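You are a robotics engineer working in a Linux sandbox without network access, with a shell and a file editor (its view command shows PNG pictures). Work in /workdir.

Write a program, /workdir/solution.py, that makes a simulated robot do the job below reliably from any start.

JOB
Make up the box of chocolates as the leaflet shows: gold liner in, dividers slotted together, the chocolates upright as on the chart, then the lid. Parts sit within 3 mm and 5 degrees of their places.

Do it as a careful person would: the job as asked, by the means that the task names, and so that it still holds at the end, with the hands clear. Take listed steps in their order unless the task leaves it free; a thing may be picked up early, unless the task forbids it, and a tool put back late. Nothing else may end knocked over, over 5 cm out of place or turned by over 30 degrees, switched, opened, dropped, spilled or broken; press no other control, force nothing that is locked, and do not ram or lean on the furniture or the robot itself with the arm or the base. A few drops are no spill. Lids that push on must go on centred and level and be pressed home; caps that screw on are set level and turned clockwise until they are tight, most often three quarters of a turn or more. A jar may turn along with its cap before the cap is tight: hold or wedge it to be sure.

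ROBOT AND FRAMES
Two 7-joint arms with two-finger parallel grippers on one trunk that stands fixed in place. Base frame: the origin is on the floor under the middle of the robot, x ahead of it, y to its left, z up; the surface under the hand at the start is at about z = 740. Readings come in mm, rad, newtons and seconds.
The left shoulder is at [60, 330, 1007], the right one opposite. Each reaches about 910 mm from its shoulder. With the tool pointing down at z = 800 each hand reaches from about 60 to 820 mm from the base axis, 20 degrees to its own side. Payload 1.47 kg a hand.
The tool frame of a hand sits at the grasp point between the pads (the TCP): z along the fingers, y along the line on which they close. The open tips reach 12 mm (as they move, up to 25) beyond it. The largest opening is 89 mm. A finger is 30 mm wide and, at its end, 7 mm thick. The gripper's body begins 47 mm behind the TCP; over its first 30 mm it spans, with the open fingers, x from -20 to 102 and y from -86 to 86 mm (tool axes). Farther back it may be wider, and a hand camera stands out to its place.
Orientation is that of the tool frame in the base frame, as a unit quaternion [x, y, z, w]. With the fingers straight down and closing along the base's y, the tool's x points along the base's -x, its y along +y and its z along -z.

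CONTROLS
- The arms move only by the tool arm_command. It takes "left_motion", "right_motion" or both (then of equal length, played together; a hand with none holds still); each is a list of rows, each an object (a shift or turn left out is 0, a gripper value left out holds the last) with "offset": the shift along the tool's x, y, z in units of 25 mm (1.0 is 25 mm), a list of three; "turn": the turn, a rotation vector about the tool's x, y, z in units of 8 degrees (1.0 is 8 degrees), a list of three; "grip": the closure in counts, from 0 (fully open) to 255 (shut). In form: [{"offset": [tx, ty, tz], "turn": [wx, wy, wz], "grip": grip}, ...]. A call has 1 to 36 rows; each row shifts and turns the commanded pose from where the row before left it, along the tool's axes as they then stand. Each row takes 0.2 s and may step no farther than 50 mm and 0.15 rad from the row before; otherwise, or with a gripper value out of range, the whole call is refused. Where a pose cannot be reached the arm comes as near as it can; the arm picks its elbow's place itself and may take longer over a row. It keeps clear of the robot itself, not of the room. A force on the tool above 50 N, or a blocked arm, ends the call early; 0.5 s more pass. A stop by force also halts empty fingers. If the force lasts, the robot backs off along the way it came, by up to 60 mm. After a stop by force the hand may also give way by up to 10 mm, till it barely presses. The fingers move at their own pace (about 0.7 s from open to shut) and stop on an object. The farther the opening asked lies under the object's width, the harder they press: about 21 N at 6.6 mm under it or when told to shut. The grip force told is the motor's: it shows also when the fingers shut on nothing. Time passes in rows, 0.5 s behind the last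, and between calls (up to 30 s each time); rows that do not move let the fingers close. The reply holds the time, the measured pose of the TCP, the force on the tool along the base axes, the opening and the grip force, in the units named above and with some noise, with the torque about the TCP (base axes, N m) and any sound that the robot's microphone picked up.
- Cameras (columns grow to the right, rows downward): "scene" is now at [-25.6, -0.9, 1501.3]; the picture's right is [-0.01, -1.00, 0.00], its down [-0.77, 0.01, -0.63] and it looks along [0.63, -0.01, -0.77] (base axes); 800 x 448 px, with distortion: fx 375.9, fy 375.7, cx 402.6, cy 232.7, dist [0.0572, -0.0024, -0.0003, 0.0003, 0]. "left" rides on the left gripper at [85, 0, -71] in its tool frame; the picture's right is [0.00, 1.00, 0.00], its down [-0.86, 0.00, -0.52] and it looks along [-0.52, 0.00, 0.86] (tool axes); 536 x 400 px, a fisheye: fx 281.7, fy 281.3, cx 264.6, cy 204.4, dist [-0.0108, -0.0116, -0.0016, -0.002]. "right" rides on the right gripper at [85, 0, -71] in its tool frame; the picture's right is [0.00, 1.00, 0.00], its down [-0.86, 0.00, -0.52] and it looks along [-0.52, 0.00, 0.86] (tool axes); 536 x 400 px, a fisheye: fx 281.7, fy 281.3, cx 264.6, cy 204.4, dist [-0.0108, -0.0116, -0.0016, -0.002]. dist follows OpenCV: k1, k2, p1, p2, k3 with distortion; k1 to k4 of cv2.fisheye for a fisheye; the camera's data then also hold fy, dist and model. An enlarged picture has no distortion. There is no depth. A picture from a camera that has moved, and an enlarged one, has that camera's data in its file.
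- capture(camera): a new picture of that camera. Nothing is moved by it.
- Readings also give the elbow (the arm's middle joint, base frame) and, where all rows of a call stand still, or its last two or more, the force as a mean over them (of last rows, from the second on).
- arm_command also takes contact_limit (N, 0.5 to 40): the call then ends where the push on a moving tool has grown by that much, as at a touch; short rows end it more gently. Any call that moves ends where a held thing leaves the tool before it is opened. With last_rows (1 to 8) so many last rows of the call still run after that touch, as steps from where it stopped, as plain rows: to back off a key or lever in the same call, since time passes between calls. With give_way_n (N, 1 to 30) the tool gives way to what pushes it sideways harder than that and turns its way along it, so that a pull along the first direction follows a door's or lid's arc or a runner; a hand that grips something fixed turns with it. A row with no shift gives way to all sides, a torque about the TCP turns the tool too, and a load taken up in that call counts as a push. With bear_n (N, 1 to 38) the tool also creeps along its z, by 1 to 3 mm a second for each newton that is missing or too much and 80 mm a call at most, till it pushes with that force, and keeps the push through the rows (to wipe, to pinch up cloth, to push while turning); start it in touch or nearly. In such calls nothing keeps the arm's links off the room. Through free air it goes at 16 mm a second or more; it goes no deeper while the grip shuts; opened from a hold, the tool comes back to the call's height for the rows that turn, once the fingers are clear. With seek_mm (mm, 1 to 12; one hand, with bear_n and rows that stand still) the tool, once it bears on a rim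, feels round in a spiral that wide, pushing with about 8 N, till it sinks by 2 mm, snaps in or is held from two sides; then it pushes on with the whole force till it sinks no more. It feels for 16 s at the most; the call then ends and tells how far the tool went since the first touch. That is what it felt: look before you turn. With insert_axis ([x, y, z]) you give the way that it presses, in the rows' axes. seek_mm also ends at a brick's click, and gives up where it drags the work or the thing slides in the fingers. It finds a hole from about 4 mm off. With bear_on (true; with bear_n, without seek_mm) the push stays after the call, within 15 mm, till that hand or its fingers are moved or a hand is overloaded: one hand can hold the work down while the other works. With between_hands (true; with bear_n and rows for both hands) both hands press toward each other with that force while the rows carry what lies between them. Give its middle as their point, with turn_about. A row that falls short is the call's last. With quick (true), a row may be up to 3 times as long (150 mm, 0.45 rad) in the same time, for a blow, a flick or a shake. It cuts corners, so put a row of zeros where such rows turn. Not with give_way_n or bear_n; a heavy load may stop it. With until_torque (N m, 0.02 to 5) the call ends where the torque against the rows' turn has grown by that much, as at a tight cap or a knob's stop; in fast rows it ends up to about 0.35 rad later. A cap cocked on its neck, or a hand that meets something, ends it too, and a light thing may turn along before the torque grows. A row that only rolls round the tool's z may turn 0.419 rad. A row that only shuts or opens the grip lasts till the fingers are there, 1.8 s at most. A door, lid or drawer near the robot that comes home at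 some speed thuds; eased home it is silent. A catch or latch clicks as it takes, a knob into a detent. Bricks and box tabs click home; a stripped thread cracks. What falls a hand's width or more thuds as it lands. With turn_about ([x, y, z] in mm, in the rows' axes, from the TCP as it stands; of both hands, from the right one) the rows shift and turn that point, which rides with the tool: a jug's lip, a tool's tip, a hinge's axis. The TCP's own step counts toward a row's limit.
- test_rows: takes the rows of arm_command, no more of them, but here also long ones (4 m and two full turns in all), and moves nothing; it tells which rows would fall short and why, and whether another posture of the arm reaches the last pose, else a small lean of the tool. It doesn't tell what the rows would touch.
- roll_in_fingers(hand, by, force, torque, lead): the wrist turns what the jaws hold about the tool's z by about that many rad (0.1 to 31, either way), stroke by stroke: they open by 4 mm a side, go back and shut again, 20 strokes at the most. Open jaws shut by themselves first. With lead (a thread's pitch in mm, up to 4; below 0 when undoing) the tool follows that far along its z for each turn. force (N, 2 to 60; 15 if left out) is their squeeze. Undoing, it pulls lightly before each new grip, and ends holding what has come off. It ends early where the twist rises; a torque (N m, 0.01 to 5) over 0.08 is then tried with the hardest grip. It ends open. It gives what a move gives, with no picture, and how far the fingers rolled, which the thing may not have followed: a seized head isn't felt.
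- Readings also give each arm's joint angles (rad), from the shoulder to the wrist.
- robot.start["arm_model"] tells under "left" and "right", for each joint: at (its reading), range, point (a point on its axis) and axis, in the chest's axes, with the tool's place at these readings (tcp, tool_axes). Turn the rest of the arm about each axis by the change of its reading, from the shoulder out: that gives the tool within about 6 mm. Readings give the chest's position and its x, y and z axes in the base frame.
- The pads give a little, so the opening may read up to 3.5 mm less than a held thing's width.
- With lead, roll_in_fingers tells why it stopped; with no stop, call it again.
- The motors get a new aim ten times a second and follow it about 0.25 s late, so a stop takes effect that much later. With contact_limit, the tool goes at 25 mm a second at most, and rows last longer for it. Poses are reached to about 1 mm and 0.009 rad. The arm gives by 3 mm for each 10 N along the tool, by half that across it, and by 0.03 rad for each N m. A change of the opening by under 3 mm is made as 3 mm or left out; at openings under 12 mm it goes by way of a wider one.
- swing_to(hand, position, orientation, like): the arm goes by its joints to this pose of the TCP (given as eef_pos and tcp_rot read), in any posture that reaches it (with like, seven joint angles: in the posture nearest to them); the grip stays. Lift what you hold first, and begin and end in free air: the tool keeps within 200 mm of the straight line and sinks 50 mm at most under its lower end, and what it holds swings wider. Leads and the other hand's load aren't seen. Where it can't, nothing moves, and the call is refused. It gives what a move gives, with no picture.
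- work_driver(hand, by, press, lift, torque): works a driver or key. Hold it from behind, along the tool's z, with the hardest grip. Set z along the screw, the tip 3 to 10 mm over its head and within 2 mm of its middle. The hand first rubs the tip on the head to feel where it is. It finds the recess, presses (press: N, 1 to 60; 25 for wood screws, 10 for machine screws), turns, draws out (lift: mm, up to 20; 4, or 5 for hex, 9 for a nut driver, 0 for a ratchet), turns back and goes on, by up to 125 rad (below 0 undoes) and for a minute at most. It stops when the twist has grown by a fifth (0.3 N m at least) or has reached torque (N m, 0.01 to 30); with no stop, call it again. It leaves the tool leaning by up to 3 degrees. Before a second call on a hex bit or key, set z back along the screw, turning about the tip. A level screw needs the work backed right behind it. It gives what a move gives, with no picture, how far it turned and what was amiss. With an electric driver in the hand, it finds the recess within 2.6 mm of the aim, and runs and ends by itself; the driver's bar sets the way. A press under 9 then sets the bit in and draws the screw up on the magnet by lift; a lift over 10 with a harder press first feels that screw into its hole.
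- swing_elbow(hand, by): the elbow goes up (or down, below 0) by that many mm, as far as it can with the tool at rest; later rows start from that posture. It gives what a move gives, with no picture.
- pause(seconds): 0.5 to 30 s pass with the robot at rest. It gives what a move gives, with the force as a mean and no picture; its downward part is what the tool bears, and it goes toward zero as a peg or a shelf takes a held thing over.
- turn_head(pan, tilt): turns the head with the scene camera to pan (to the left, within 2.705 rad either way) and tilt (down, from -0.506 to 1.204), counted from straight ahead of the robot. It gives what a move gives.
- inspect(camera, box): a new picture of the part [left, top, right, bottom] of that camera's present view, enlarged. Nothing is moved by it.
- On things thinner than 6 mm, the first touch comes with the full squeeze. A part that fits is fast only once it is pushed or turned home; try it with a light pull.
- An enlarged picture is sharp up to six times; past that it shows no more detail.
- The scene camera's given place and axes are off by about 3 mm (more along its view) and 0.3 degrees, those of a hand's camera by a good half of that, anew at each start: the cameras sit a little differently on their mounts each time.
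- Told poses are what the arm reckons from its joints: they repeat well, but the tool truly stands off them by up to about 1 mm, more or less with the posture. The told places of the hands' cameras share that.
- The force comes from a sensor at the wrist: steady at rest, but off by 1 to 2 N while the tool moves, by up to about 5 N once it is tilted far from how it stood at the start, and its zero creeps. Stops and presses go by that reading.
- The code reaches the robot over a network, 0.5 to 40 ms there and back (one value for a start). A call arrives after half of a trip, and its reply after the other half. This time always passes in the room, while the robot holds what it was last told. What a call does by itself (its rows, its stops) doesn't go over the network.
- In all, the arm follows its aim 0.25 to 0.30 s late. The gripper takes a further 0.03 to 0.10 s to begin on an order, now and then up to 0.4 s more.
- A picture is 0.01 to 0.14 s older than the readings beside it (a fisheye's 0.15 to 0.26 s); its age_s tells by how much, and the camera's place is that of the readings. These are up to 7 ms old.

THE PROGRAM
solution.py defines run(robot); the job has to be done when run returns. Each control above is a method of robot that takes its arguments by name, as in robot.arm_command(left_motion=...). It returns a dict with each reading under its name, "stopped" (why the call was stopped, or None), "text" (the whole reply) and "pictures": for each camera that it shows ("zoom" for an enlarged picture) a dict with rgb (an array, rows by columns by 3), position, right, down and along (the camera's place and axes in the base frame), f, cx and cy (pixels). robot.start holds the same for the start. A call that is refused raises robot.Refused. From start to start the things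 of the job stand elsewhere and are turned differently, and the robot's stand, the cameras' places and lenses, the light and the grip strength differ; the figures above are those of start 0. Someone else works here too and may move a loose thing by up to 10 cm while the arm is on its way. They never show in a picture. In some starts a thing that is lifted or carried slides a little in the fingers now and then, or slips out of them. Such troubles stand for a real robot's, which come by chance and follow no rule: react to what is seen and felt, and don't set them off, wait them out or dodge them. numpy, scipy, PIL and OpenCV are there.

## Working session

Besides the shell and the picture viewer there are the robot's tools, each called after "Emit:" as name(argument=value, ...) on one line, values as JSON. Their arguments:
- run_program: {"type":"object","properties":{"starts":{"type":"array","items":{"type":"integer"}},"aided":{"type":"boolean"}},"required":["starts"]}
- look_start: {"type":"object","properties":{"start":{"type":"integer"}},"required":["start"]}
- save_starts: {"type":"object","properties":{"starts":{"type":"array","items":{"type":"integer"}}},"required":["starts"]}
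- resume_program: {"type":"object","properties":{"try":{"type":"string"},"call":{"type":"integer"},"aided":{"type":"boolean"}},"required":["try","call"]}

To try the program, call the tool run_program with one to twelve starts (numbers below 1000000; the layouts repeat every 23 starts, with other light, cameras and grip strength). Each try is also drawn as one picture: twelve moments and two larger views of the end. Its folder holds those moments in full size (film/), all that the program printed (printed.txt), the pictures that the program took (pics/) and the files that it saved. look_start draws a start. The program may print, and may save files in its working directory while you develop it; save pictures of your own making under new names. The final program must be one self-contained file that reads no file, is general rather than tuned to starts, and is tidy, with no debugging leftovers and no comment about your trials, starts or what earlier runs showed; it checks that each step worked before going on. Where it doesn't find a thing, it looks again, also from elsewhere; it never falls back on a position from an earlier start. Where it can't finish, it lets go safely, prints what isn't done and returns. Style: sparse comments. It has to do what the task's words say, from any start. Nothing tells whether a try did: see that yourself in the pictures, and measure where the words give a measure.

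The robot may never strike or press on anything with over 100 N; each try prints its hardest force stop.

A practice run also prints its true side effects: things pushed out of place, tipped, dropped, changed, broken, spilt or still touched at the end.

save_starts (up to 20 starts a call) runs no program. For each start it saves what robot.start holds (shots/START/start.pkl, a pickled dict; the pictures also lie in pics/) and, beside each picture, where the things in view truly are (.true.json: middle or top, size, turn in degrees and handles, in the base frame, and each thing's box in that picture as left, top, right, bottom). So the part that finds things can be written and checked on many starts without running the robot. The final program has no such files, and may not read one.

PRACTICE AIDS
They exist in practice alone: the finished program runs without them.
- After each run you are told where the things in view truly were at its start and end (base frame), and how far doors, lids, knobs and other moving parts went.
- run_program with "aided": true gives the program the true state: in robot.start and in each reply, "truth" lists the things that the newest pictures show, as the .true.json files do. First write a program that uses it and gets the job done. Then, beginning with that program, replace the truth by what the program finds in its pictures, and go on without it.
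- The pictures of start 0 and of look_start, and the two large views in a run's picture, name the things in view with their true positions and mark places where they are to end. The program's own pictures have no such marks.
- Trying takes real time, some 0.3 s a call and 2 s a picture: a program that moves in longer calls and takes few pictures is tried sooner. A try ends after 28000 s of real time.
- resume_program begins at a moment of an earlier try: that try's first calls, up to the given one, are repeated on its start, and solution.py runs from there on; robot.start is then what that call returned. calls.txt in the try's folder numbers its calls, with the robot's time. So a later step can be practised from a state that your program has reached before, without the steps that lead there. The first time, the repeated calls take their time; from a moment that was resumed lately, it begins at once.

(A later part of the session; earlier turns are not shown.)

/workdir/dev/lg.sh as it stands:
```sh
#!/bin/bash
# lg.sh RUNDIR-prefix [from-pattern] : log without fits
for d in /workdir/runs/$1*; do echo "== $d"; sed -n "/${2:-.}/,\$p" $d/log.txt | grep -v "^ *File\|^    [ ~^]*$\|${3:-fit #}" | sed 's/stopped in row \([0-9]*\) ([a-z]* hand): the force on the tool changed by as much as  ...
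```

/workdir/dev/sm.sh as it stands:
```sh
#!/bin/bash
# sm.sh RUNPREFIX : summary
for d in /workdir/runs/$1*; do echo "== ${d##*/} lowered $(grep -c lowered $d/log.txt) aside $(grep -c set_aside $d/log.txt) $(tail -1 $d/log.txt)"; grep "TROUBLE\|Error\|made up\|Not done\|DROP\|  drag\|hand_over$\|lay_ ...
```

Emit:
run_program(starts=[116,119,120,123,124,125,126,127,128,129,130,131])

```text
start 116: the program ran to its end; ended at 871 s after 624 calls; force stops 0; side effects: none; picture: runs/039_start116/film.png
truly, at the start (base frame, mm): red box bottom middle [636.0, 4.0, 756.0], turned 18.0 degrees; gold liner middle [787.0, 280.0, 758.0], turned -90.0 degrees; long divider middle [670.0, -230.0, 762.0], turned -90.0 degrees; long divider middle [700.0, -230.0, 762.0], turned -90.0 degrees; short divider middle [580.0, -230.0, 762.0], turned -90.0 degrees; short divider middle [610.0, -230.0, 762.0], turned -90.0 degrees; short divider middle [640.0, -230.0, 762.0], turned -90.0 degrees; raspberry chocolate middle [628.0, 194.0, 758.0], turned 77.0 degrees; white chocolate middle [670.0, 404.0, 758.0], turned -121.0 degrees; green tea chocolate middle [383.0, 161.0, 750.0], turned 4.0 degrees; dark chocolate middle [551.0, 436.0, 758.0], turned 90.0 degrees; gold foil chocolate middle [673.0, 272.0, 758.0], turned -154.0 degrees; strawberry chocolate middle [579.0, 287.0, 758.0], turned -122.0 degrees; strawberry chocolate middle [516.0, 350.0, 755.0], turned 119.0 degrees; gold foil chocolate middle [816.0, -93.0, 758.0], turned -54.0 degrees; dark chocolate middle [724.0, 406.0, 758.0], turned 62.0 degrees
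truly, at the end (base frame, mm): red box bottom middle [435.0, 0.0, 746.0], turned 90.0 degrees; gold liner middle [435.0, -1.0, 753.0], turned -90.0 degrees; long divider middle [457.0, 0.0, 755.0], turned -90.0 degrees; long divider middle [414.0, 0.0, 755.0], turned -90.0 degrees; short divider middle [436.0, 0.0, 755.0], turned -179.0 degrees; short divider middle [436.0, -42.0, 755.0], turned -180.0 degrees; short divider middle [435.0, 42.0, 755.0], turned -180.0 degrees; raspberry chocolate middle [477.0, 63.0, 756.0], turned 58.0 degrees; white chocolate middle [394.0, -22.0, 756.0], turned -179.0 degrees; green tea chocolate middle [478.0, -21.0, 756.0], turned -8.0 degrees; dark chocolate middle [392.0, 63.0, 756.0], turned 43.0 degrees; gold foil chocolate middle [435.0, 63.0, 756.0], turned 178.0 degrees; strawberry chocolate middle [435.0, 21.0, 756.0], turned -160.0 degrees; strawberry chocolate middle [436.0, -21.0, 756.0], turned 83.0 degrees; gold foil chocolate middle [435.0, -63.0, 756.0], turned -35.0 degrees; dark chocolate middle [478.0, -63.0, 756.0], turned 8.0 degrees

start 119: the program ran to its end; ended at 1936 s after 1313 calls; force stops 0; side effects: none; picture: runs/039_start119/film.png
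truly, at the start (base frame, mm): red box bottom middle [549.0, -104.0, 754.0], turned 167.0 degrees; gold liner middle [809.0, 242.0, 758.0], turned -177.0 degrees; long divider middle [620.0, -330.0, 762.0], turned -90.0 degrees; long divider middle [650.0, -330.0, 762.0], turned -90.0 degrees; short divider middle [530.0, -330.0, 762.0], turned -90.0 degrees; short divider middle [560.0, -330.0, 762.0], turned -90.0 degrees; short divider middle [590.0, -330.0, 762.0], turned -90.0 degrees; raspberry chocolate middle [539.0, 65.0, 758.0], turned 78.0 degrees; white chocolate middle [482.0, 181.0, 758.0], turned 84.0 degrees; green tea chocolate middle [590.0, 165.0, 758.0], turned -5.0 degrees; dark chocolate middle [515.0, 358.0, 758.0], turned -172.0 degrees; gold foil chocolate middle [540.0, 174.0, 758.0], turned 21.0 degrees; strawberry chocolate middle [511.0, 296.0, 758.0], turned -179.0 degrees; strawberry chocolate middle [613.0, 273.0, 758.0], turned 25.0 degrees; gold foil chocolate middle [627.0, 30.0, 758.0], turned 11.0 degrees; dark chocolate middle [605.0, 335.0, 758.0], turned 35.0 degrees
truly, at the end (base frame, mm): red box bottom middle [563.0, -89.0, 754.0], turned -92.0 degrees; gold liner middle [563.0, -90.0, 761.0], turned -92.0 degrees; long divider middle [584.0, -90.0, 763.0], turned -91.0 degrees; long divider middle [542.0, -89.0, 763.0], turned -91.0 degrees; short divider middle [564.0, -90.0, 763.0], turned 178.0 degrees; short divider middle [562.0, -132.0, 763.0], turned 179.0 degrees; short divider middle [564.0, -47.0, 763.0], turned 179.0 degrees; raspberry chocolate middle [607.0, -28.0, 764.0], turned 68.0 degrees; white chocolate middle [606.0, -69.0, 764.0], turned 67.0 degrees; green tea chocolate middle [604.0, -112.0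, 764.0], turned -23.0 degrees; dark chocolate middle [416.0, 222.0, 750.0], turned 107.0 degrees; gold foil chocolate middle [562.0, -153.0, 764.0], turned -9.0 degrees; strawberry chocolate middle [562.0, -110.0, 764.0], turned 145.0 degrees; strawberry chocolate middle [563.0, -69.0, 764.0], turned -7.0 degrees; gold foil chocolate middle [565.0, -27.0, 764.0], turned 10.0 degrees; dark chocolate middle [523.0, -26.0, 764.0], turned -6.0 degrees

start 120: the program ran to its end; ended at 984 s after 691 calls; force stops 0; side effects: none; picture: runs/039_start120/film.png
truly, at the start (base frame, mm): red box bottom middle [581.0, 76.0, 754.0], turned 159.0 degrees; gold liner middle [787.0, 330.0, 758.0], turned -90.0 degrees; long divider middle [670.0, -180.0, 762.0], turned -90.0 degrees; long divider middle [700.0, -180.0, 762.0], turned -90.0 degrees; short divider middle [580.0, -180.0, 762.0], turned -90.0 degrees; short divider middle [610.0, -180.0, 762.0], turned -90.0 degrees; short divider middle [640.0, -180.0, 762.0], turned -90.0 degrees; raspberry chocolate middle [590.0, 312.0, 758.0], turned 116.0 degrees; white chocolate middle [637.0, 419.0, 758.0], turned 3.0 degrees; green tea chocolate middle [485.0, 275.0, 750.0], turned -36.0 degrees; dark chocolate middle [580.0, 496.0, 758.0], turned -60.0 degrees; gold foil chocolate middle [613.0, 249.0, 758.0], turned -50.0 degrees; strawberry chocolate middle [631.0, 362.0, 758.0], turned 100.0 degrees; strawberry chocolate middle [513.0, 350.0, 754.0], turned 99.0 degrees; gold foil chocolate middle [723.0, 34.0, 760.0], turned -47.0 degrees; dark chocolate middle [824.0, 449.0, 758.0], turned 157.0 degrees
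truly, at the end (base frame, mm): red box bottom middle [434.0, -1.0, 746.0], turned 91.0 degrees; gold liner middle [435.0, -1.0, 753.0], turned 91.0 degrees; long divider middle [414.0, -1.0, 755.0], turned -89.0 degrees; long divider middle [456.0, -1.0, 755.0], turned -89.0 degrees; short divider middle [435.0, -1.0, 755.0], turned -179.0 degrees; short divider middle [435.0, 41.0, 755.0], turned -179.0 degrees; short divider middle [435.0, -43.0, 755.0], turned -179.0 degrees; raspberry chocolate middle [393.0, -64.0, 756.0], turned 71.0 degrees; white chocolate middle [393.0, -22.0, 756.0], turned -52.0 degrees; green tea chocolate middle [392.0, 20.0, 756.0], turned 153.0 degrees; dark chocolate middle [392.0, 61.0, 756.0], turned -115.0 degrees; gold foil chocolate middle [435.0, -64.0, 756.0], turned -85.0 degrees; strawberry chocolate middle [435.0, -22.0, 756.0], turned 56.0 degrees; strawberry chocolate middle [434.0, 20.0, 756.0], turned 65.0 degrees; gold foil chocolate middle [434.0, 61.0, 756.0], turned -71.0 degrees; dark chocolate middle [476.0, -64.0, 756.0], turned 103.0 degrees

start 123: the program ran to its end; ended at 1054 s after 770 calls; force stops 0; side effects: none; picture: runs/039_start123/film.png
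truly, at the start (base frame, mm): red box bottom middle [685.0, 30.0, 754.0], turned -90.0 degrees; gold liner middle [837.0, 280.0, 758.0], turned -90.0 degrees; long divider middle [720.0, -230.0, 762.0], turned -90.0 degrees; long divider middle [750.0, -230.0, 762.0], turned -90.0 degrees; short divider middle [630.0, -230.0, 762.0], turned -90.0 degrees; short divider middle [660.0, -230.0, 762.0], turned -90.0 degrees; short divider middle [690.0, -230.0, 762.0], turned -90.0 degrees; raspberry chocolate middle [726.0, 257.0, 758.0], turned -132.0 degrees; white chocolate middle [566.0, 289.0, 755.0], turned -33.0 degrees; green tea chocolate middle [502.0, 21.0, 750.0], turned 24.0 degrees; dark chocolate middle [660.0, 425.0, 758.0], turned -90.0 degrees; gold foil chocolate middle [620.0, 157.0, 758.0], turned 119.0 degrees; strawberry chocolate middle [733.0, 329.0, 758.0], turned -8.0 degrees; strawberry chocolate middle [716.0, 378.0, 758.0], turned 10.0 degrees; gold foil chocolate middle [834.0, 10.0, 760.0], turned -105.0 degrees; dark chocolate middle [779.0, 447.0, 758.0], turned -67.0 degrees
truly, at the end (base frame, mm): red box bottom middle [392.0, -1.0, 746.0], turned -90.0 degrees; gold liner middle [392.0, -2.0, 753.0], turned -90.0 degrees; long divider middle [413.0, -2.0, 755.0], turned -90.0 degrees; long divider middle [372.0, -2.0, 755.0], turned -90.0 degrees; short divider middle [393.0, -1.0, 755.0], turned -180.0 degrees; short divider middle [392.0, -44.0, 755.0], turned -180.0 degrees; short divider middle [393.0, 41.0, 755.0], turned -180.0 degrees; raspberry chocolate middle [351.0, -65.0, 756.0], turned -178.0 degrees; white chocolate middle [435.0, 19.0, 756.0], turned -66.0 degrees; green tea chocolate middle [434.0, -23.0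, 756.0], turned 26.0 degrees; dark chocolate middle [350.0, 61.0, 756.0], turned -135.0 degrees; gold foil chocolate middle [392.0, 61.0, 756.0], turned 96.0 degrees; strawberry chocolate middle [393.0, 19.0, 756.0], turned -57.0 degrees; strawberry chocolate middle [392.0, -23.0, 756.0], turned -39.0 degrees; gold foil chocolate middle [393.0, -65.0, 756.0], turned -139.0 degrees; green tea chocolate middle [350.0, 19.0, 756.0], turned 163.0 degrees

start 124: the program ran to its end; ended at 1273 s after 808 calls; force stops 0; side effects: none; picture: runs/039_start124/film.png
truly, at the start (base frame, mm): red box bottom middle [570.0, 50.0, 754.0], turned -6.0 degrees; gold liner middle [837.0, 230.0, 758.0], turned -90.0 degrees; long divider middle [720.0, -280.0, 762.0], turned -90.0 degrees; long divider middle [750.0, -280.0, 762.0], turned -90.0 degrees; short divider middle [630.0, -280.0, 762.0], turned -90.0 degrees; short divider middle [660.0, -280.0, 762.0], turned -90.0 degrees; short divider middle [690.0, -280.0, 762.0], turned -90.0 degrees; raspberry chocolate middle [499.0, 174.0, 750.0], turned 54.0 degrees; white chocolate middle [602.0, 313.0, 758.0], turned 10.0 degrees; green tea chocolate middle [601.0, 206.0, 758.0], turned 18.0 degrees; dark chocolate middle [660.0, 375.0, 758.0], turned -90.0 degrees; gold foil chocolate middle [597.0, 153.0, 758.0], turned 91.0 degrees; strawberry chocolate middle [504.0, 274.0, 750.0], turned -36.0 degrees; strawberry chocolate middle [717.0, 334.0, 758.0], turned 164.0 degrees; gold foil chocolate middle [895.0, -80.0, 760.0], turned 170.0 degrees; dark chocolate middle [845.0, 373.0, 758.0], turned 126.0 degrees
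truly, at the end (base frame, mm): red box bottom middle [452.0, -1.0, 746.0], turned -90.0 degrees; gold liner middle [453.0, -1.0, 753.0], turned -90.0 degrees; long divider middle [474.0, -1.0, 755.0], turned -90.0 degrees; long divider middle [432.0, -1.0, 755.0], turned -90.0 degrees; short divider middle [453.0, -1.0, 755.0], turned -180.0 degrees; short divider middle [453.0, -43.0, 755.0], turned 180.0 degrees; short divider middle [453.0, 41.0, 755.0], turned 180.0 degrees; raspberry chocolate middle [494.0, 62.0, 756.0], turned 43.0 degrees; white chocolate middle [411.0, -22.0, 756.0], turned -32.0 degrees; green tea chocolate middle [494.0, -23.0, 756.0], turned -8.0 degrees; dark chocolate middle [410.0, 62.0, 756.0], turned -131.0 degrees; gold foil chocolate middle [452.0, 61.0, 756.0], turned 70.0 degrees; strawberry chocolate middle [453.0, 21.0, 756.0], turned -63.0 degrees; strawberry chocolate middle [452.0, -22.0, 756.0], turned 127.0 degrees; gold foil chocolate middle [895.0, -80.0, 760.0], turned 170.0 degrees; dark chocolate middle [495.0, -64.0, 756.0], turned 35.0 degrees

start 125: the program ran to its end; ended at 818 s after 571 calls; force stops 0; side effects: none; picture: runs/039_start125/film.png
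truly, at the start (base frame, mm): red box bottom middle [565.0, 18.0, 754.0], turned 28.0 degrees; gold liner middle [806.0, 326.0, 758.0], turned 6.0 degrees; long divider middle [620.0, -230.0, 762.0], turned -90.0 degrees; long divider middle [650.0, -230.0, 762.0], turned -90.0 degrees; short divider middle [530.0, -230.0, 762.0], turned -90.0 degrees; short divider middle [560.0, -230.0, 762.0], turned -90.0 degrees; short divider middle [590.0, -230.0, 762.0], turned -90.0 degrees; raspberry chocolate middle [519.0, 206.0, 758.0], turned -64.0 degrees; white chocolate middle [337.0, 321.0, 750.0], turned -169.0 degrees; green tea chocolate middle [486.0, 150.0, 758.0], turned -2.0 degrees; dark chocolate middle [560.0, 425.0, 758.0], turned -90.0 degrees; gold foil chocolate middle [367.0, 104.0, 750.0], turned -160.0 degrees; strawberry chocolate middle [622.0, 329.0, 758.0], turned -112.0 degrees; strawberry chocolate middle [509.0, 316.0, 758.0], turned -147.0 degrees; gold foil chocolate middle [721.0, 158.0, 758.0], turned -96.0 degrees; dark chocolate middle [665.0, 393.0, 758.0], turned 175.0 degrees
truly, at the end (base frame, mm): red box bottom middle [565.0, 1.0, 754.0], turned 90.0 degrees; gold liner middle [565.0, 1.0, 761.0], turned 90.0 degrees; long divider middle [586.0, 1.0, 763.0], turned -90.0 degrees; long divider middle [544.0, 1.0, 763.0], turned -90.0 degrees; short divider middle [564.0, 1.0, 763.0], turned 180.0 degrees; short divider middle [565.0, -41.0, 763.0], turned 180.0 degrees; short divider middle [564.0, 43.0, 763.0], turned 180.0 degrees; raspberry chocolate middle [605.0, 64.0, 764.0], turned -77.0 degrees; white chocolate middle [523.0, -21.0, 764.0], turned 157.0 degrees; green tea chocolate middle [522.0, 22.0, 764.0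], turned -20.0 degrees; dark chocolate middle [607.0, -62.0, 764.0], turned -132.0 degrees; gold foil chocolate middle [564.0, -62.0, 764.0], turned -159.0 degrees; strawberry chocolate middle [565.0, -20.0, 764.0], turned -147.0 degrees; strawberry chocolate middle [565.0, 22.0, 764.0], turned -175.0 degrees; gold foil chocolate middle [564.0, 64.0, 764.0], turned -106.0 degrees; dark chocolate middle [523.0, 63.0, 764.0], turned 137.0 degrees

start 126: the program ran to its end; ended at 893 s after 636 calls; force stops 0; side effects: none; picture: runs/039_start126/film.png
truly, at the start (base frame, mm): red box bottom middle [640.0, 63.0, 755.0], turned -104.0 degrees; gold liner middle [787.0, 330.0, 758.0], turned -90.0 degrees; long divider middle [670.0, -180.0, 762.0], turned -90.0 degrees; long divider middle [700.0, -180.0, 762.0], turned -90.0 degrees; short divider middle [580.0, -180.0, 762.0], turned -90.0 degrees; short divider middle [610.0, -180.0, 762.0], turned -90.0 degrees; short divider middle [640.0, -180.0, 762.0], turned -90.0 degrees; raspberry chocolate middle [610.0, 263.0, 758.0], turned -90.0 degrees; white chocolate middle [558.0, 352.0, 758.0], turned 139.0 degrees; green tea chocolate middle [434.0, 180.0, 750.0], turned -90.0 degrees; dark chocolate middle [580.0, 496.0, 758.0], turned -30.0 degrees; gold foil chocolate middle [469.0, 124.0, 750.0], turned 166.0 degrees; strawberry chocolate middle [609.0, 417.0, 758.0], turned -156.0 degrees; strawberry chocolate middle [610.0, 350.0, 758.0], turned -122.0 degrees; gold foil chocolate middle [806.0, 141.0, 760.0], turned 106.0 degrees; dark chocolate middle [780.0, 494.0, 758.0], turned 89.0 degrees
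truly, at the end (base frame, mm): red box bottom middle [434.0, -1.0, 746.0], turned -90.0 degrees; gold liner middle [434.0, -1.0, 753.0], turned 90.0 degrees; long divider middle [413.0, -2.0, 755.0], turned -90.0 degrees; long divider middle [455.0, -1.0, 755.0], turned -90.0 degrees; short divider middle [434.0, -2.0, 755.0], turned -180.0 degrees; short divider middle [434.0, 41.0, 755.0], turned 180.0 degrees; short divider middle [435.0, -43.0, 755.0], turned -180.0 degrees; raspberry chocolate middle [476.0, 62.0, 756.0], turned -116.0 degrees; white chocolate middle [476.0, 20.0, 756.0], turned 102.0 degrees; green tea chocolate middle [392.0, 19.0, 756.0], turned -117.0 degrees; dark chocolate middle [391.0, 62.0, 756.0], turned -137.0 degrees; gold foil chocolate middle [434.0, 62.0, 756.0], turned 162.0 degrees; strawberry chocolate middle [434.0, -22.0, 756.0], turned 156.0 degrees; strawberry chocolate middle [434.0, 19.0, 756.0], turned -167.0 degrees; gold foil chocolate middle [434.0, -65.0, 756.0], turned 76.0 degrees; dark chocolate middle [476.0, -64.0, 756.0], turned 31.0 degrees

start 127: the program ran to its end; ended at 894 s after 645 calls; force stops 0; side effects: none; picture: runs/039_start127/film.png
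truly, at the start (base frame, mm): red box bottom middle [438.0, -38.0, 752.0], turned -86.0 degrees; gold liner middle [737.0, 230.0, 758.0], turned -90.0 degrees; long divider middle [620.0, -280.0, 762.0], turned -90.0 degrees; long divider middle [650.0, -280.0, 762.0], turned -90.0 degrees; short divider middle [530.0, -280.0, 762.0], turned -90.0 degrees; short divider middle [560.0, -280.0, 762.0], turned -90.0 degrees; short divider middle [590.0, -280.0, 762.0], turned -90.0 degrees; raspberry chocolate middle [613.0, 205.0, 758.0], turned 133.0 degrees; white chocolate middle [363.0, 230.0, 750.0], turned -30.0 degrees; green tea chocolate middle [570.0, 46.0, 758.0], turned -106.0 degrees; dark chocolate middle [560.0, 375.0, 758.0], turned -90.0 degrees; gold foil chocolate middle [476.0, 86.0, 758.0], turned 36.0 degrees; strawberry chocolate middle [537.0, 242.0, 758.0], turned 118.0 degrees; strawberry chocolate middle [450.0, 239.0, 750.0], turned 178.0 degrees; gold foil chocolate middle [761.0, 70.0, 760.0], turned 156.0 degrees; dark chocolate middle [649.0, 380.0, 758.0], turned 83.0 degrees
truly, at the end (base frame, mm): red box bottom middle [370.0, 1.0, 746.0], turned -90.0 degrees; gold liner middle [369.0, 1.0, 753.0], turned -90.0 degrees; long divider middle [390.0, 1.0, 755.0], turned -90.0 degrees; long divider middle [348.0, 1.0, 755.0], turned -90.0 degrees; short divider middle [369.0, 2.0, 755.0], turned -180.0 degrees; short divider middle [369.0, -41.0, 755.0], turned -180.0 degrees; short divider middle [368.0, 43.0, 755.0], turned 180.0 degrees; raspberry chocolate middle [410.0, 64.0, 756.0], turned 106.0 degrees; white chocolate middle [410.0, 22.0, 756.0], turned -49.0 degrees; green tea chocolate middle [411.0, -20.0, 756.0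], turned -126.0 degrees; dark chocolate middle [326.0, 64.0, 756.0], turned -141.0 degrees; gold foil chocolate middle [369.0, 63.0, 756.0], turned 24.0 degrees; strawberry chocolate middle [369.0, -21.0, 756.0], turned 79.0 degrees; strawberry chocolate middle [369.0, 21.0, 756.0], turned 143.0 degrees; gold foil chocolate middle [369.0, -62.0, 756.0], turned 139.0 degrees; green tea chocolate middle [327.0, 21.0, 756.0], turned -68.0 degrees

start 128: the program ran to its end; ended at 2054 s after 964 calls; force stops 0; side effects: none; picture: runs/039_start128/film.png
truly, at the start (base frame, mm): red box bottom middle [635.0, -120.0, 754.0], turned -90.0 degrees; gold liner middle [787.0, 130.0, 758.0], turned -90.0 degrees; long divider middle [670.0, -380.0, 762.0], turned -90.0 degrees; long divider middle [700.0, -380.0, 762.0], turned -90.0 degrees; short divider middle [580.0, -380.0, 762.0], turned -90.0 degrees; short divider middle [610.0, -380.0, 762.0], turned -90.0 degrees; short divider middle [640.0, -380.0, 762.0], turned -90.0 degrees; raspberry chocolate middle [610.0, 63.0, 758.0], turned -90.0 degrees; white chocolate middle [397.0, 149.0, 750.0], turned -98.0 degrees; green tea chocolate middle [591.0, 11.0, 758.0], turned 168.0 degrees; dark chocolate middle [560.0, 290.0, 758.0], turned -36.0 degrees; gold foil chocolate middle [530.0, -92.0, 758.0], turned 57.0 degrees; strawberry chocolate middle [595.0, 146.0, 758.0], turned 0.0 degrees; strawberry chocolate middle [668.0, 137.0, 758.0], turned -115.0 degrees; gold foil chocolate middle [781.0, -114.0, 760.0], turned -25.0 degrees; dark chocolate middle [748.0, 271.0, 758.0], turned -134.0 degrees
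truly, at the end (base frame, mm): red box bottom middle [416.0, -1.0, 746.0], turned -90.0 degrees; gold liner middle [416.0, -1.0, 753.0], turned -90.0 degrees; long divider middle [437.0, -1.0, 755.0], turned 90.0 degrees; long divider middle [395.0, -1.0, 755.0], turned 90.0 degrees; short divider middle [416.0, -1.0, 755.0], turned 0.0 degrees; short divider middle [416.0, -43.0, 755.0], turned 0.0 degrees; short divider middle [416.0, 41.0, 755.0], turned 0.0 degrees; raspberry chocolate middle [458.0, 61.0, 756.0], turned -93.0 degrees; white chocolate middle [397.0, 149.0, 750.0], turned -98.0 degrees; green tea chocolate middle [374.0, 20.0, 756.0], turned 151.0 degrees; dark chocolate middle [375.0, 61.0, 756.0], turned -67.0 degrees; gold foil chocolate middle [417.0, -65.0, 756.0], turned 50.0 degrees; strawberry chocolate middle [416.0, 19.0, 756.0], turned -28.0 degrees; strawberry chocolate middle [416.0, -22.0, 756.0], turned -145.0 degrees; gold foil chocolate middle [415.0, 62.0, 756.0], turned 11.0 degrees; dark chocolate middle [457.0, -64.0, 756.0], turned -173.0 degrees

start 129: the program ran to its end; ended at 907 s after 625 calls; force stops 0; side effects: none; picture: runs/039_start129/film.png
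truly, at the start (base frame, mm): red box bottom middle [620.0, 82.0, 754.0], turned -77.0 degrees; gold liner middle [787.0, 330.0, 758.0], turned -90.0 degrees; long divider middle [670.0, -180.0, 762.0], turned -90.0 degrees; long divider middle [700.0, -180.0, 762.0], turned -90.0 degrees; short divider middle [580.0, -180.0, 762.0], turned -90.0 degrees; short divider middle [610.0, -180.0, 762.0], turned -90.0 degrees; short divider middle [640.0, -180.0, 762.0], turned -90.0 degrees; raspberry chocolate middle [580.0, 272.0, 758.0], turned -122.0 degrees; white chocolate middle [668.0, 428.0, 758.0], turned -176.0 degrees; green tea chocolate middle [462.0, 126.0, 750.0], turned 117.0 degrees; dark chocolate middle [610.0, 475.0, 758.0], turned -90.0 degrees; gold foil chocolate middle [463.0, 70.0, 750.0], turned 30.0 degrees; strawberry chocolate middle [580.0, 330.0, 758.0], turned -109.0 degrees; strawberry chocolate middle [515.0, 457.0, 755.0], turned 34.0 degrees; gold foil chocolate middle [799.0, 188.0, 758.0], turned -39.0 degrees; dark chocolate middle [763.0, 483.0, 758.0], turned -25.0 degrees
truly, at the end (base frame, mm): red box bottom middle [434.0, -55.0, 746.0], turned -90.0 degrees; gold liner middle [433.0, -55.0, 753.0], turned -91.0 degrees; long divider middle [454.0, -56.0, 755.0], turned -91.0 degrees; long divider middle [412.0, -55.0, 755.0], turned -91.0 degrees; short divider middle [433.0, -55.0, 755.0], turned 179.0 degrees; short divider middle [433.0, -97.0, 755.0], turned 179.0 degrees; short divider middle [434.0, -13.0, 755.0], turned 179.0 degrees; raspberry chocolate middle [475.0, 7.0, 756.0], turned -157.0 degrees; green tea chocolate middle [391.0, -34.0, 756.0], turned 112.0 degrees; gold foil chocolate middle [434.0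, 8.0, 756.0], turned 22.0 degrees; strawberry chocolate middle [433.0, -34.0, 756.0], turned -151.0 degrees; dark chocolate middle [474.0, -118.0, 756.0], turned -85.0 degrees; green tea chocolate middle [474.0, -77.0, 756.0], turned 40.0 degrees; white chocolate middle [475.0, -35.0, 756.0], turned -7.0 degrees; raspberry chocolate middle [390.0, -117.0, 756.0], turned -110.0 degrees; ribboned lid middle [433.0, -55.0, 772.0], turned -91.0 degrees

start 130: the program ran to its end; ended at 1078 s after 619 calls; force stops 0; side effects: none; picture: runs/039_start130/film.png
truly, at the start (base frame, mm): red box bottom middle [585.0, -1.0, 756.0], turned 69.0 degrees; gold liner middle [737.0, 280.0, 758.0], turned -90.0 degrees; long divider middle [620.0, -230.0, 762.0], turned -90.0 degrees; long divider middle [650.0, -230.0, 762.0], turned -90.0 degrees; short divider middle [530.0, -230.0, 762.0], turned -90.0 degrees; short divider middle [560.0, -230.0, 762.0], turned -90.0 degrees; short divider middle [590.0, -230.0, 762.0], turned -90.0 degrees; raspberry chocolate middle [506.0, 225.0, 758.0], turned -23.0 degrees; white chocolate middle [477.0, 352.0, 758.0], turned 125.0 degrees; green tea chocolate middle [589.0, 261.0, 758.0], turned -52.0 degrees; dark chocolate middle [499.0, 438.0, 758.0], turned 139.0 degrees; gold foil chocolate middle [367.0, 84.0, 750.0], turned 90.0 degrees; strawberry chocolate middle [556.0, 357.0, 758.0], turned 98.0 degrees; strawberry chocolate middle [496.0, 292.0, 758.0], turned -122.0 degrees; gold foil chocolate middle [775.0, 8.0, 760.0], turned -34.0 degrees; dark chocolate middle [597.0, 444.0, 758.0], turned 78.0 degrees
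truly, at the end (base frame, mm): red box bottom middle [565.0, 1.0, 754.0], turned 90.0 degrees; gold liner middle [565.0, 1.0, 761.0], turned -90.0 degrees; long divider middle [586.0, 1.0, 763.0], turned -90.0 degrees; long divider middle [544.0, 1.0, 763.0], turned -90.0 degrees; short divider middle [566.0, 1.0, 763.0], turned 180.0 degrees; short divider middle [377.0, -38.0, 749.0], turned -49.0 degrees; short divider middle [599.0, -233.0, 761.0], turned -106.0 degrees; raspberry chocolate middle [506.0, 225.0, 758.0], turned -23.0 degrees; white chocolate middle [477.0, 352.0, 758.0], turned 125.0 degrees; green tea chocolate middle [589.0, 261.0, 758.0], turned -52.0 degrees; dark chocolate middle [499.0, 438.0, 758.0], turned 139.0 degrees; gold foil chocolate middle [367.0, 84.0, 750.0], turned 90.0 degrees; strawberry chocolate middle [556.0, 357.0, 758.0], turned 98.0 degrees; strawberry chocolate middle [496.0, 292.0, 758.0], turned -122.0 degrees; gold foil chocolate middle [775.0, 8.0, 760.0], turned -34.0 degrees; dark chocolate middle [597.0, 444.0, 758.0], turned 78.0 degrees

start 131: the program ran to its end; ended at 938 s after 656 calls; force stops 0; side effects: none; picture: runs/039_start131/film.png
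truly, at the start (base frame, mm): red box bottom middle [635.0, -20.0, 754.0], turned -90.0 degrees; gold liner middle [787.0, 230.0, 758.0], turned -90.0 degrees; long divider middle [670.0, -280.0, 762.0], turned -90.0 degrees; long divider middle [700.0, -280.0, 762.0], turned -90.0 degrees; short divider middle [580.0, -280.0, 762.0], turned -90.0 degrees; short divider middle [610.0, -280.0, 762.0], turned -90.0 degrees; short divider middle [640.0, -280.0, 762.0], turned -90.0 degrees; raspberry chocolate middle [536.0, 153.0, 758.0], turned 164.0 degrees; white chocolate middle [611.0, 358.0, 758.0], turned 0.0 degrees; green tea chocolate middle [473.0, 132.0, 750.0], turned -127.0 degrees; dark chocolate middle [565.0, 395.0, 758.0], turned 94.0 degrees; gold foil chocolate middle [585.0, 211.0, 758.0], turned -81.0 degrees; strawberry chocolate middle [559.0, 327.0, 758.0], turned 64.0 degrees; strawberry chocolate middle [673.0, 246.0, 758.0], turned 137.0 degrees; gold foil chocolate middle [802.0, -5.0, 760.0], turned 122.0 degrees; dark chocolate middle [670.0, 375.0, 758.0], turned -90.0 degrees
truly, at the end (base frame, mm): red box bottom middle [435.0, -66.0, 746.0], turned -90.0 degrees; gold liner middle [435.0, -66.0, 753.0], turned -90.0 degrees; long divider middle [456.0, -66.0, 755.0], turned -90.0 degrees; long divider middle [414.0, -66.0, 755.0], turned -90.0 degrees; short divider middle [435.0, -66.0, 755.0], turned 180.0 degrees; short divider middle [435.0, -108.0, 755.0], turned 180.0 degrees; short divider middle [435.0, -24.0, 755.0], turned -180.0 degrees; raspberry chocolate middle [477.0, -3.0, 756.0], turned 142.0 degrees; white chocolate middle [394.0, -87.0, 756.0], turned -54.0 degrees; green tea chocolate middle [477.0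, -88.0, 756.0], turned -153.0 degrees; dark chocolate middle [394.0, -2.0, 756.0], turned 52.0 degrees; gold foil chocolate middle [435.0, -3.0, 756.0], turned -109.0 degrees; strawberry chocolate middle [435.0, -87.0, 756.0], turned 15.0 degrees; strawberry chocolate middle [435.0, -45.0, 756.0], turned 97.0 degrees; dark chocolate middle [477.0, -129.0, 756.0], turned -142.0 degrees; green tea chocolate middle [392.0, -45.0, 756.0], turned 73.0 degrees
```

```bash
cd /workdir; dev/sm.sh 039 | cut -c1-100
```

```text
== 039_start116 lowered 8 aside 4   871 end, real 730 s
The box is made up.
== 039_start119 lowered 10 aside 49  1936 end, real 1403 s
  110   TROUBLE the box is not where it was
  818   TROUBLE no hand can take the chocolate
  839   TROUBLE no hand can take the chocolate
Not done, as the chocolates don't come right: the chocolates, the lid
== 039_start120 lowered 9 aside 8   984 end, real 818 s
The box is made up.
== 039_start123 lowered 14 aside 5  1054 end, real 922 s
  982   TROUBLE the lid doesn't go home
The box is made up.
== 039_start124 lowered 7 aside 2  1273 end, real 1208 s
  688   TROUBLE no hand can take the chocolate
  718   TROUBLE no hand can take the chocolate
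  747   TROUBLE no hand can take the chocolate
  803   TROUBLE no hand can take the chocolate
  861   TROUBLE no hand can take the chocolate
  918   TROUBLE no hand can take the chocolate
  975   TROUBLE no hand can take the chocolate
 1035   TROUBLE no hand can take the chocolate
 1157   TROUBLE no hand can take the chocolate
 1188   TROUBLE no hand can take the chocolate
 1219   TROUBLE no hand can take the chocolate
 1273   TROUBLE no hand can take the chocolate
    self.note('TROUBLE', trouble)
    if NOW['troubles'] > NOW.get('limit', 11): raise RuntimeError('too many troubles')
RuntimeError: too many troubles
== 039_start125 lowered 7 aside 2   818 end, real 727 s
The box is made up.
== 039_start126 lowered 7 aside 4   893 end, real 738 s
The box is made up.
== 039_start127 lowered 7 aside 3   894 end, real 748 s
  654   TROUBLE the chocolate slipped in the fingers
  768   TROUBLE a chocolate is not where it was
The box is made up.
== 039_start128 lowered 6 aside 4  2054 end, real 2198 s
  765 search
  840   TROUBLE no hand can take the chocolate
  883 search
  970   TROUBLE no hand can take the chocolate
 1013 search
 1110   TROUBLE no hand can take the chocolate
 1153 search
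 1235   TROUBLE no hand can take the chocolate
 1277 search
 1372   TROUBLE no hand can take the chocolate
 1417 search
 1511   TROUBLE no hand can take the chocolate
 1555 search
 1641   TROUBLE no hand can take the chocolate
 1685 search
 1772   TROUBLE no hand can take the chocolate
 1816 search
 1901   TROUBLE no hand can take the chocolate
 1943 search
 2034   TROUBLE no hand can take the chocolate
Not done, as no hand can take the chocolate: the chocolates, the lid
== 039_start129 lowered 8 aside 4   907 end, real 738 s
The box is made up.
== 039_start130 lowered 10 aside 0  1078 end, real 1075 s
   88   TROUBLE the liner slipped in the fingers
  296   TROUBLE the short divider slipped in the fingers
  363   drag [-8.    0.16  0.  ]
  386   TROUBLE there was no room to take the short divider
  438   TROUBLE the short divider is not in the fingers
  489   TROUBLE the fingers met something at the short divider
  553   TROUBLE the short divider slipped in the fingers
  626   drag [-8.   0.2  0. ]
  650   TROUBLE there was no room to take the short divider
  742   TROUBLE the short divider is not in the fingers
  768   drag [15.27 -4.79 -0.  ]
  792   TROUBLE there was no room to take the short divider
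  842   TROUBLE the short divider is not in the fingers
  938 hand_over
 1060   TROUBLE the short divider doesn't go home
Not done, as the short divider doesn't go home: a short divider, a short divider, the chocolates, th
== 039_start131 lowered 8 aside 5   938 end, real 812 s
   54   TROUBLE the box slipped in the fingers
The box is made up.
```

```bash
cd /workdir; dev/lg.sh 039_start119 "^   [2-9]" "fit #\|elbow\|trim\|  stock\|stop \|release\|landed" | awk 'NR<=22' | cut -c1-150; echo ...; dev/lg.sh 039_start119 "^  7[0-9][0-9]" "fit #\|elbow\|trim\|  stock\|stop \|release\|landed" | head -40 | cut -c1-150
```

```text
== /workdir/runs/039_start119
   32 look_round 12 box [ 549.31 -104.2   747.43] [ -0.07   0.06 167.49] board [645.37 -69.93 739.98] [-0.   -0.    0.08]
   32 station_box
   53   picked right w 2.8 N 25.0 split [ 0.   -0.    0.   -0.55] stretch 424 turn None
   65 fit_liner
   89   picked left w 2.0 N 24.0 split [ 0.   -0.01  0.   -1.38] stretch 595 turn None
  109   lowered [ 0.29 -0.06 14.82] [ 0.06 -0.08 -0.07]
  110   TROUBLE the box is not where it was
  124 look_round 12 box [566.1  -95.29 747.13] [ -0.01   0.01 -90.13] board [645.37 -69.93 739.98] [-0.   -0.    0.08]
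  124 fit_liner
  124   picked left w 2.0 N 24.2 split [ 0.   -0.01  0.   -1.38] stretch 595 turn None
  152   lowered [ 0.69  0.08 12.34] [-0.07 -0.06 -0.02]
  170   lowered [ 0.16 -0.36 11.15] [-0.04  0.32  0.07]
  185   lowered [-0.57 -0.37  4.8 ] [ 0.05 -0.05 -0.08]
  189   confirm [0.49 0.54 1.64] 0.96
  189 fit_divider long divider [ 621.87 -330.97  752.94]
  218   picked right w 2.0 N 24.5 split [ 0.    0.01 -0.    1.57] stretch 487 turn None
  242   lowered [ 0.46  0.18 18.88] [ 0.23 -0.17  0.03]
  256   lowered [-0.92  0.51  1.31] [-0.01  0.1  -0.03]
  261   confirm [1.1  0.34 1.1 ] 0.86
  261 fit_divider long divider [ 650.18 -329.77  752.94]
  287   picked right w 2.0 N 24.7 split [-0.   -0.01  0.    1.57] stretch 511 turn None
...
== /workdir/runs/039_start119
  700 pack_chocolate chocolate [613.36 274.06 758.35]
  716   picked left w 26.7 N 5.7 split [ 0.  -0.   0.   0.1] stretch 480 turn None
  727 pack_chocolate chocolate [439.25 265.62 750.58]
  744   picked left w 26.7 N 7.5 split [ 0.   -0.    0.   -0.09] stretch 310 turn None
  756 pack_chocolate chocolate [510.64 296.66 758.47]
  774   picked left w 26.7 N 6.2 split [ 0.   -0.    0.    0.07] stretch 377 turn None
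  788 pack_chocolate chocolate [605.05 336.17 758.46]
  804   picked left w 26.5 N 7.5 split [ 0.   -0.    0.   -0.01] stretch 469 turn None
  818 pack_chocolate chocolate [520.58 362.7  750.43]
  818   TROUBLE no hand can take the chocolate
  829 look_round 1 box [562.59 -89.33 747.82] [ -0.04   0.2  -91.36] board [645.37 -69.93 739.98] [-0.   -0.    0.08]
  829 take_stock
  839 pack_chocolate chocolate [520.5  362.6  750.46]
  839   TROUBLE no hand can take the chocolate
  853 look_round 1 box [563.3  -89.39 748.06] [ -0.01  -0.01 -91.37] board [645.37 -69.93 739.98] [-0.   -0.    0.08]
  853 take_stock
  863 pack_chocolate chocolate [520.38 362.37 750.73]
  894   picked left w 26.5 N 7.8 split [ 0.   -0.    0.    0.99] stretch 380 turn 0.0
  894 set_aside
  902 pack_chocolate chocolate [421.25 222.47 750.5 ]
  917   picked left w 26.5 N 6.0 split [ 0.   -0.    0.    0.03] stretch 302 turn None
  917 set_aside
  924 pack_chocolate chocolate [422.09 221.89 750.5 ]
  939   picked left w 26.5 N 6.1 split [ 0.   -0.    0.    0.03] stretch 302 turn None
  939 set_aside
  945 pack_chocolate chocolate [421.38 222.11 750.5 ]
  960   picked left w 26.5 N 5.6 split [ 0.   -0.    0.    0.03] stretch 301 turn None
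  960 set_aside
  966 pack_chocolate chocolate [415.52 221.63 750.5 ]
  982   picked left w 26.5 N 5.3 split [ 0.   -0.    0.    0.03] stretch 296 turn None
  982 set_aside
  989 pack_chocolate chocolate [415.69 222.02 750.5 ]
 1004   picked left w 26.5 N 5.4 split [ 0.   -0.    0.    0.03] stretch 296 turn None
 1004 set_aside
 1011 pack_chocolate chocolate [416.37 221.63 750.5 ]
 1026   picked left w 26.5 N 5.7 split [ 0.   -0.    0.    0.03] stretch 297 turn None
 1026 set_aside
 1032 pack_chocolate chocolate [416.02 221.81 750.5 ]
 1047   picked left w 26.5 N 5.6 split [ 0.   -0.    0.    0.03] stretch 297 turn None
```

```bash
cd /workdir; grep "look_round\|scan #\|search\|pack_choc.*\[" runs/039_start128/log.txt | grep -v "fit #" | cut -c1-190 | head -36; echo; sed -n '/^   65 fit_liner/,/^  262/p' runs/039_start119/log.txt | grep -v elbow | sed 's/stopped in row \([0-9]*\) ([a-z]* hand): the force on the tool changed by as much as was asked; the commanded[^[]*/touch \1 /' | cut -c1-150 | head -60
```

```text
   33 look_round 10 box [ 636.1  -120.06  747.5 ] [ 0.13 -0.15 89.99] board [ 696.04 -120.23  740.01] [-0.    0.   -0.06]
  345 pack_chocolate chocolate [530.33 -91.88 758.81]
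  371 pack_chocolate chocolate [520.18 108.17 750.66]
  402 pack_chocolate chocolate [488.06 125.21 750.5 ]
  428 pack_chocolate chocolate [560.38 -89.64 758.5 ]
  453 pack_chocolate chocolate [591.79  11.21 758.67]
  488 pack_chocolate chocolate [610.98  63.28 758.46]
  512 pack_chocolate chocolate [595.86 146.48 758.78]
  538 pack_chocolate chocolate [669.22 137.29 758.3 ]
  568 pack_chocolate chocolate [558.47 289.71 758.82]
  601 pack_chocolate chocolate [768.94 -26.17 758.14]
  640 pack_chocolate chocolate [626.36  -6.16 758.49]
  668 pack_chocolate chocolate [ 782.26 -114.19  760.53]
  697 pack_chocolate chocolate [620.73 -18.25 758.49]
  727 pack_chocolate chocolate [746.93 270.77 758.48]
  765 search
  777    scan #152 35 s []
  797    scan #153 40 s [('green tea', [461.0, -23.0, 761.0], 16, 5.2), ('raspberry', [461.0, 60.0, 765.0], 19, 3.7)]
  819    scan #154 37 s [('dark', [456.0, -58.0, 769.0], 6, 3.8), ('raspberry', [377.0, -61.0, 765.0], 8, 3.3), ('gold foil', [418.0, -60.0, 769.0], 8, 2.9)]
  840    scan #155 23 s [('green tea', [753.0, -100.0, 741.0], 3, 5.6), ('strawberry', [792.0, -100.0, 738.0], 2, 5.4), ('gold foil', [792.0, -54.0, 739.0], 7, 5.3), ('raspberry', [830.0, -5
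  840 pack_chocolate chocolate [753.48 -53.42 745.28]
  866 look_round 0 box [415.33  -1.31 739.74] [-0.58  0.26 89.96] board [ 696.04 -120.23  740.01] [-0.    0.   -0.06]
  883    scan #158 36 s [('green tea', [459.0, -21.0, 764.0], 14, 4.3), ('green tea', [379.0, 17.0, 765.0], 17, 3.8), ('dark', [381.0, 55.0, 770.0], 4, 3.5), ('dark', [459.0, -60.0, 768.0], 
  883 search
  910    scan #159 19 s [('green tea', [462.0, -23.0, 763.0], 14, 5.4)]
  928    scan #160 23 s [('green tea', [462.0, -23.0, 763.0], 13, 4.6)]
  948    scan #161 22 s [('green tea', [375.0, 19.0, 762.0], 7, 4.2), ('dark', [457.0, -59.0, 769.0], 9, 3.9), ('raspberry', [377.0, -61.0, 767.0], 8, 3.2), ('gold foil', [418.0, -60.0, 771.
  970    scan #162 15 s [('strawberry', [792.0, -101.0, 737.0], 4, 5.6), ('green tea', [753.0, -100.0, 741.0], 27, 5.5), ('raspberry', [831.0, -54.0, 739.0], 1, 5.3), ('gold foil', [792.0, -
  970 pack_chocolate chocolate [753.59 -53.81 745.83]
  995 look_round 0 box [415.89  -0.57 739.73] [-0.43  0.1  90.04] board [ 696.04 -120.23  740.01] [-0.    0.   -0.06]
 1013    scan #165 28 s [('green tea', [459.0, -21.0, 764.0], 12, 4.4), ('green tea', [380.0, 17.0, 769.0], 19, 3.6), ('dark', [380.0, 56.0, 769.0], 3, 3.4), ('raspberry', [459.0, 57.0, 766.
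 1013 search
 1041    scan #166 19 s [('green tea', [463.0, -23.0, 766.0], 11, 5.0)]
 1063    scan #167 19 s [('green tea', [462.0, -24.0, 767.0], 12, 5.0)]
 1085    scan #168 21 s [('green tea', [458.0, -24.0, 764.0], 15, 4.4), ('dark', [376.0, 60.0, 762.0], 23, 3.6), ('dark', [457.0, -58.0, 770.0], 11, 3.4)]
 1110    scan #169 13 s [('green tea', [753.0, -101.0, 738.0], 27, 5.9), ('gold foil', [792.0, -54.0, 740.0], 9, 5.5), ('dark', [753.0, -54.0, 741.0], 13, 5.4), ('strawberry', [792.0, -100.0

   65 fit_liner
   74    fit #4 locate LINER [-1.26 -0.53  0.14] [0.2  0.46 0.01] q 0.95
   79    fit #5 locate LINER [ 0.73 -0.01  0.18] [-0.28 -0.51 -0.12] q 0.99
   89   picked left w 2.0 N 24.0 split [ 0.   -0.01  0.   -1.38] stretch 595 turn None
   94    fit #6 see_load LINER [-2.65 -0.49 -1.06] [ -0.76 -14.3    0.03] q 0.8
   94    fit #7 see_base BOX [-0.21  0.85 -0.84] [-0.02  0.   -0.05] q 0.95
   99    fit #8 see_load LINER [ 0.38  0.67 -0.31] [0.7  0.72 0.04] q 0.76
  108    trim True 9s [ 0.2   0.04 -0.61] [ 1.21  3.07 -0.81]
  109    stop left touch 3 [568.4 -11.6 801.6] F [0.1 0.8 1.3] w 2.0
  109   lowered [ 0.29 -0.06 14.82] [ 0.06 -0.08 -0.07]
  110    fit #9 see_base BOX [0. 0. 0.] [-0.  0. -0.] q 0.0
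  110   TROUBLE the box is not where it was
  124 look_round 12 box [566.1  -95.29 747.13] [ -0.01   0.01 -90.13] board [645.37 -69.93 739.98] [-0.   -0.    0.08]
  124 fit_liner
  124   picked left w 2.0 N 24.2 split [ 0.   -0.01  0.   -1.38] stretch 595 turn None
  134    fit #10 see_load LINER [-0.33 -0.52 -0.06] [-0.49 -1.37  0.06] q 0.68
  134    fit #11 see_base BOX [-0.4  -0.74 -0.12] [-0.04  0.   -0.13] q 0.99
  138    fit #12 see_load LINER [ 0.22  0.29 -0.25] [0.45 0.85 0.01] q 0.71
  150    trim True 12s [ 0.25 -0.06 -0.45] [-0.99  1.29  0.27]
  152    stop left touch 4 [ 562.8 -178.4  798.7] F [ 0.6 -0.2  1. ] w 2.0
  152   lowered [ 0.69  0.08 12.34] [-0.07 -0.06 -0.02]
  156    fit #13 see_load LINER [ 2.1  -0.09 -5.16] [0.3  0.84 0.12] q 0.76
  156    fit #14 see_base BOX [-4.78 -2.53  0.13] [-0.01  0.03 -0.97] q 0.99
  159    fit #15 see_load LINER [ 0.5   0.58 -0.83] [-1.72 -0.07 -0.71] q 0.72
  168    trim True 9s [-0.05 -0.11  0.19] [ 3.54  0.52 -1.43]
  170    stop left touch 6 [ 558.6 -173.9  791.8] F [ 0.1 -0.3  1. ] w 2.0
  170   lowered [ 0.16 -0.36 11.15] [-0.04  0.32  0.07]
  174    fit #16 see_load LINER [ 1.38 -0.31  1.85] [-0.54  4.98  0.16] q 0.92
  174    fit #17 see_base BOX [-1.02 -0.41 -0.23] [ 0.01 -0.01 -0.22] q 1.0
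  178    fit #18 see_load LINER [-0.03  0.2   1.05] [ 0.44 -0.09  0.04] q 0.95
  185    stop left touch 11 [ 557.6 -174.   787.7] F [-0.1 -0.2  0.3] w 2.0
  185   lowered [-0.57 -0.37  4.8 ] [ 0.05 -0.05 -0.08]
  189    fit #19 confirm LINER [-0.31 -0.28  0.86] [ 0.39 -0.23 -0.08] q 0.96
  189   confirm [0.49 0.54 1.64] 0.96
  189 fit_divider long divider [ 621.87 -330.97  752.94]
  198    fit #20 locate LONG [-1.64 -1.9   0.33] [-0.23  0.02  0.15] q 1.0
  201    fit #21 locate LONG [-0.14  0.    0.02] [-0.26 -0.01 -0.12] q 1.0
  209    fit #22 locate LONG [ 0.58  0.21 -0.04] [ 0.09  0.   -0.04] q 1.0
  218   picked right w 2.0 N 24.5 split [ 0.    0.01 -0.    1.57] stretch 487 turn None
  225    fit #23 see_load LONG [ 0.15 -0.03 -0.81] [-0.04  0.04 -0.  ] q 1.0
  225    fit #24 see_base LINER [-0.09 -0.07  0.95] [-0.   -0.17  0.24] q 1.0
  227    fit #25 see_base LINER [-0.16 -0.1   0.43] [ 0.03 -0.06 -0.11] q 0.99
  241    trim True 14s [0.06 0.25 0.62] [ 3.02  3.86 -0.43]
  242    stop right touch 4 [584.  -90.6 806.3] F [0.  0.6 0. ] w 2.0
  242   lowered [ 0.46  0.18 18.88] [ 0.23 -0.17  0.03]
  250    fit #26 see_load LONG [-0.02  0.02 -0.03] [-0.05  0.16 -0.  ] q 0.97
  250    fit #27 see_base LINER [ 0.19  0.06 -0.4 ] [ 0.   -0.    0.02] q 1.0
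  252    fit #28 see_base LINER [-0.41 -0.15  0.31] [ 0.04 -0.04 -0.04] q 1.0
  256    stop right touch 19 [584.6 -89.5 788.6] F [-0.1  0.2  0.1] w 2.0
  256   lowered [-0.92  0.51  1.31] [-0.01  0.1  -0.03]
  261    fit #29 confirm LONG [-1.    0.26  0.65] [ 0.09 -0.32  0.06] q 0.86
  261   confirm [1.1  0.34 1.1 ] 0.86
  261 fit_divider long divider [ 650.18 -329.77  752.94]
  274    fit #30 locate LONG [-0.16 -0.49  0.27] [ 0.27 -0.03 -0.01] q 1.0
  277    fit #31 locate LONG [0.32 0.39 0.01] [ 0.41 -0.02 -0.1 ] q 1.0
  287   picked right w 2.0 N 24.7 split [-0.   -0.01  0.    1.57] stretch 511 turn None
  295    fit #32 see_load LONG [ 0.03  0.01 -0.78] [-0.05  0.13 -0.02] q 1.0
  295    fit #33 see_base LINER [ 0.39 -0.01 -0.17] [-0.08  0.07 -0.06] q 0.99
  297    fit #34 see_base LINER [-0.24 -0.17  0.02] [-0.06 -0.03  0.05] q 0.99
  305    stop right touch 20 [542.2 -88.7 787.7] F [0.2 0.4 0.4] w 2.0
```

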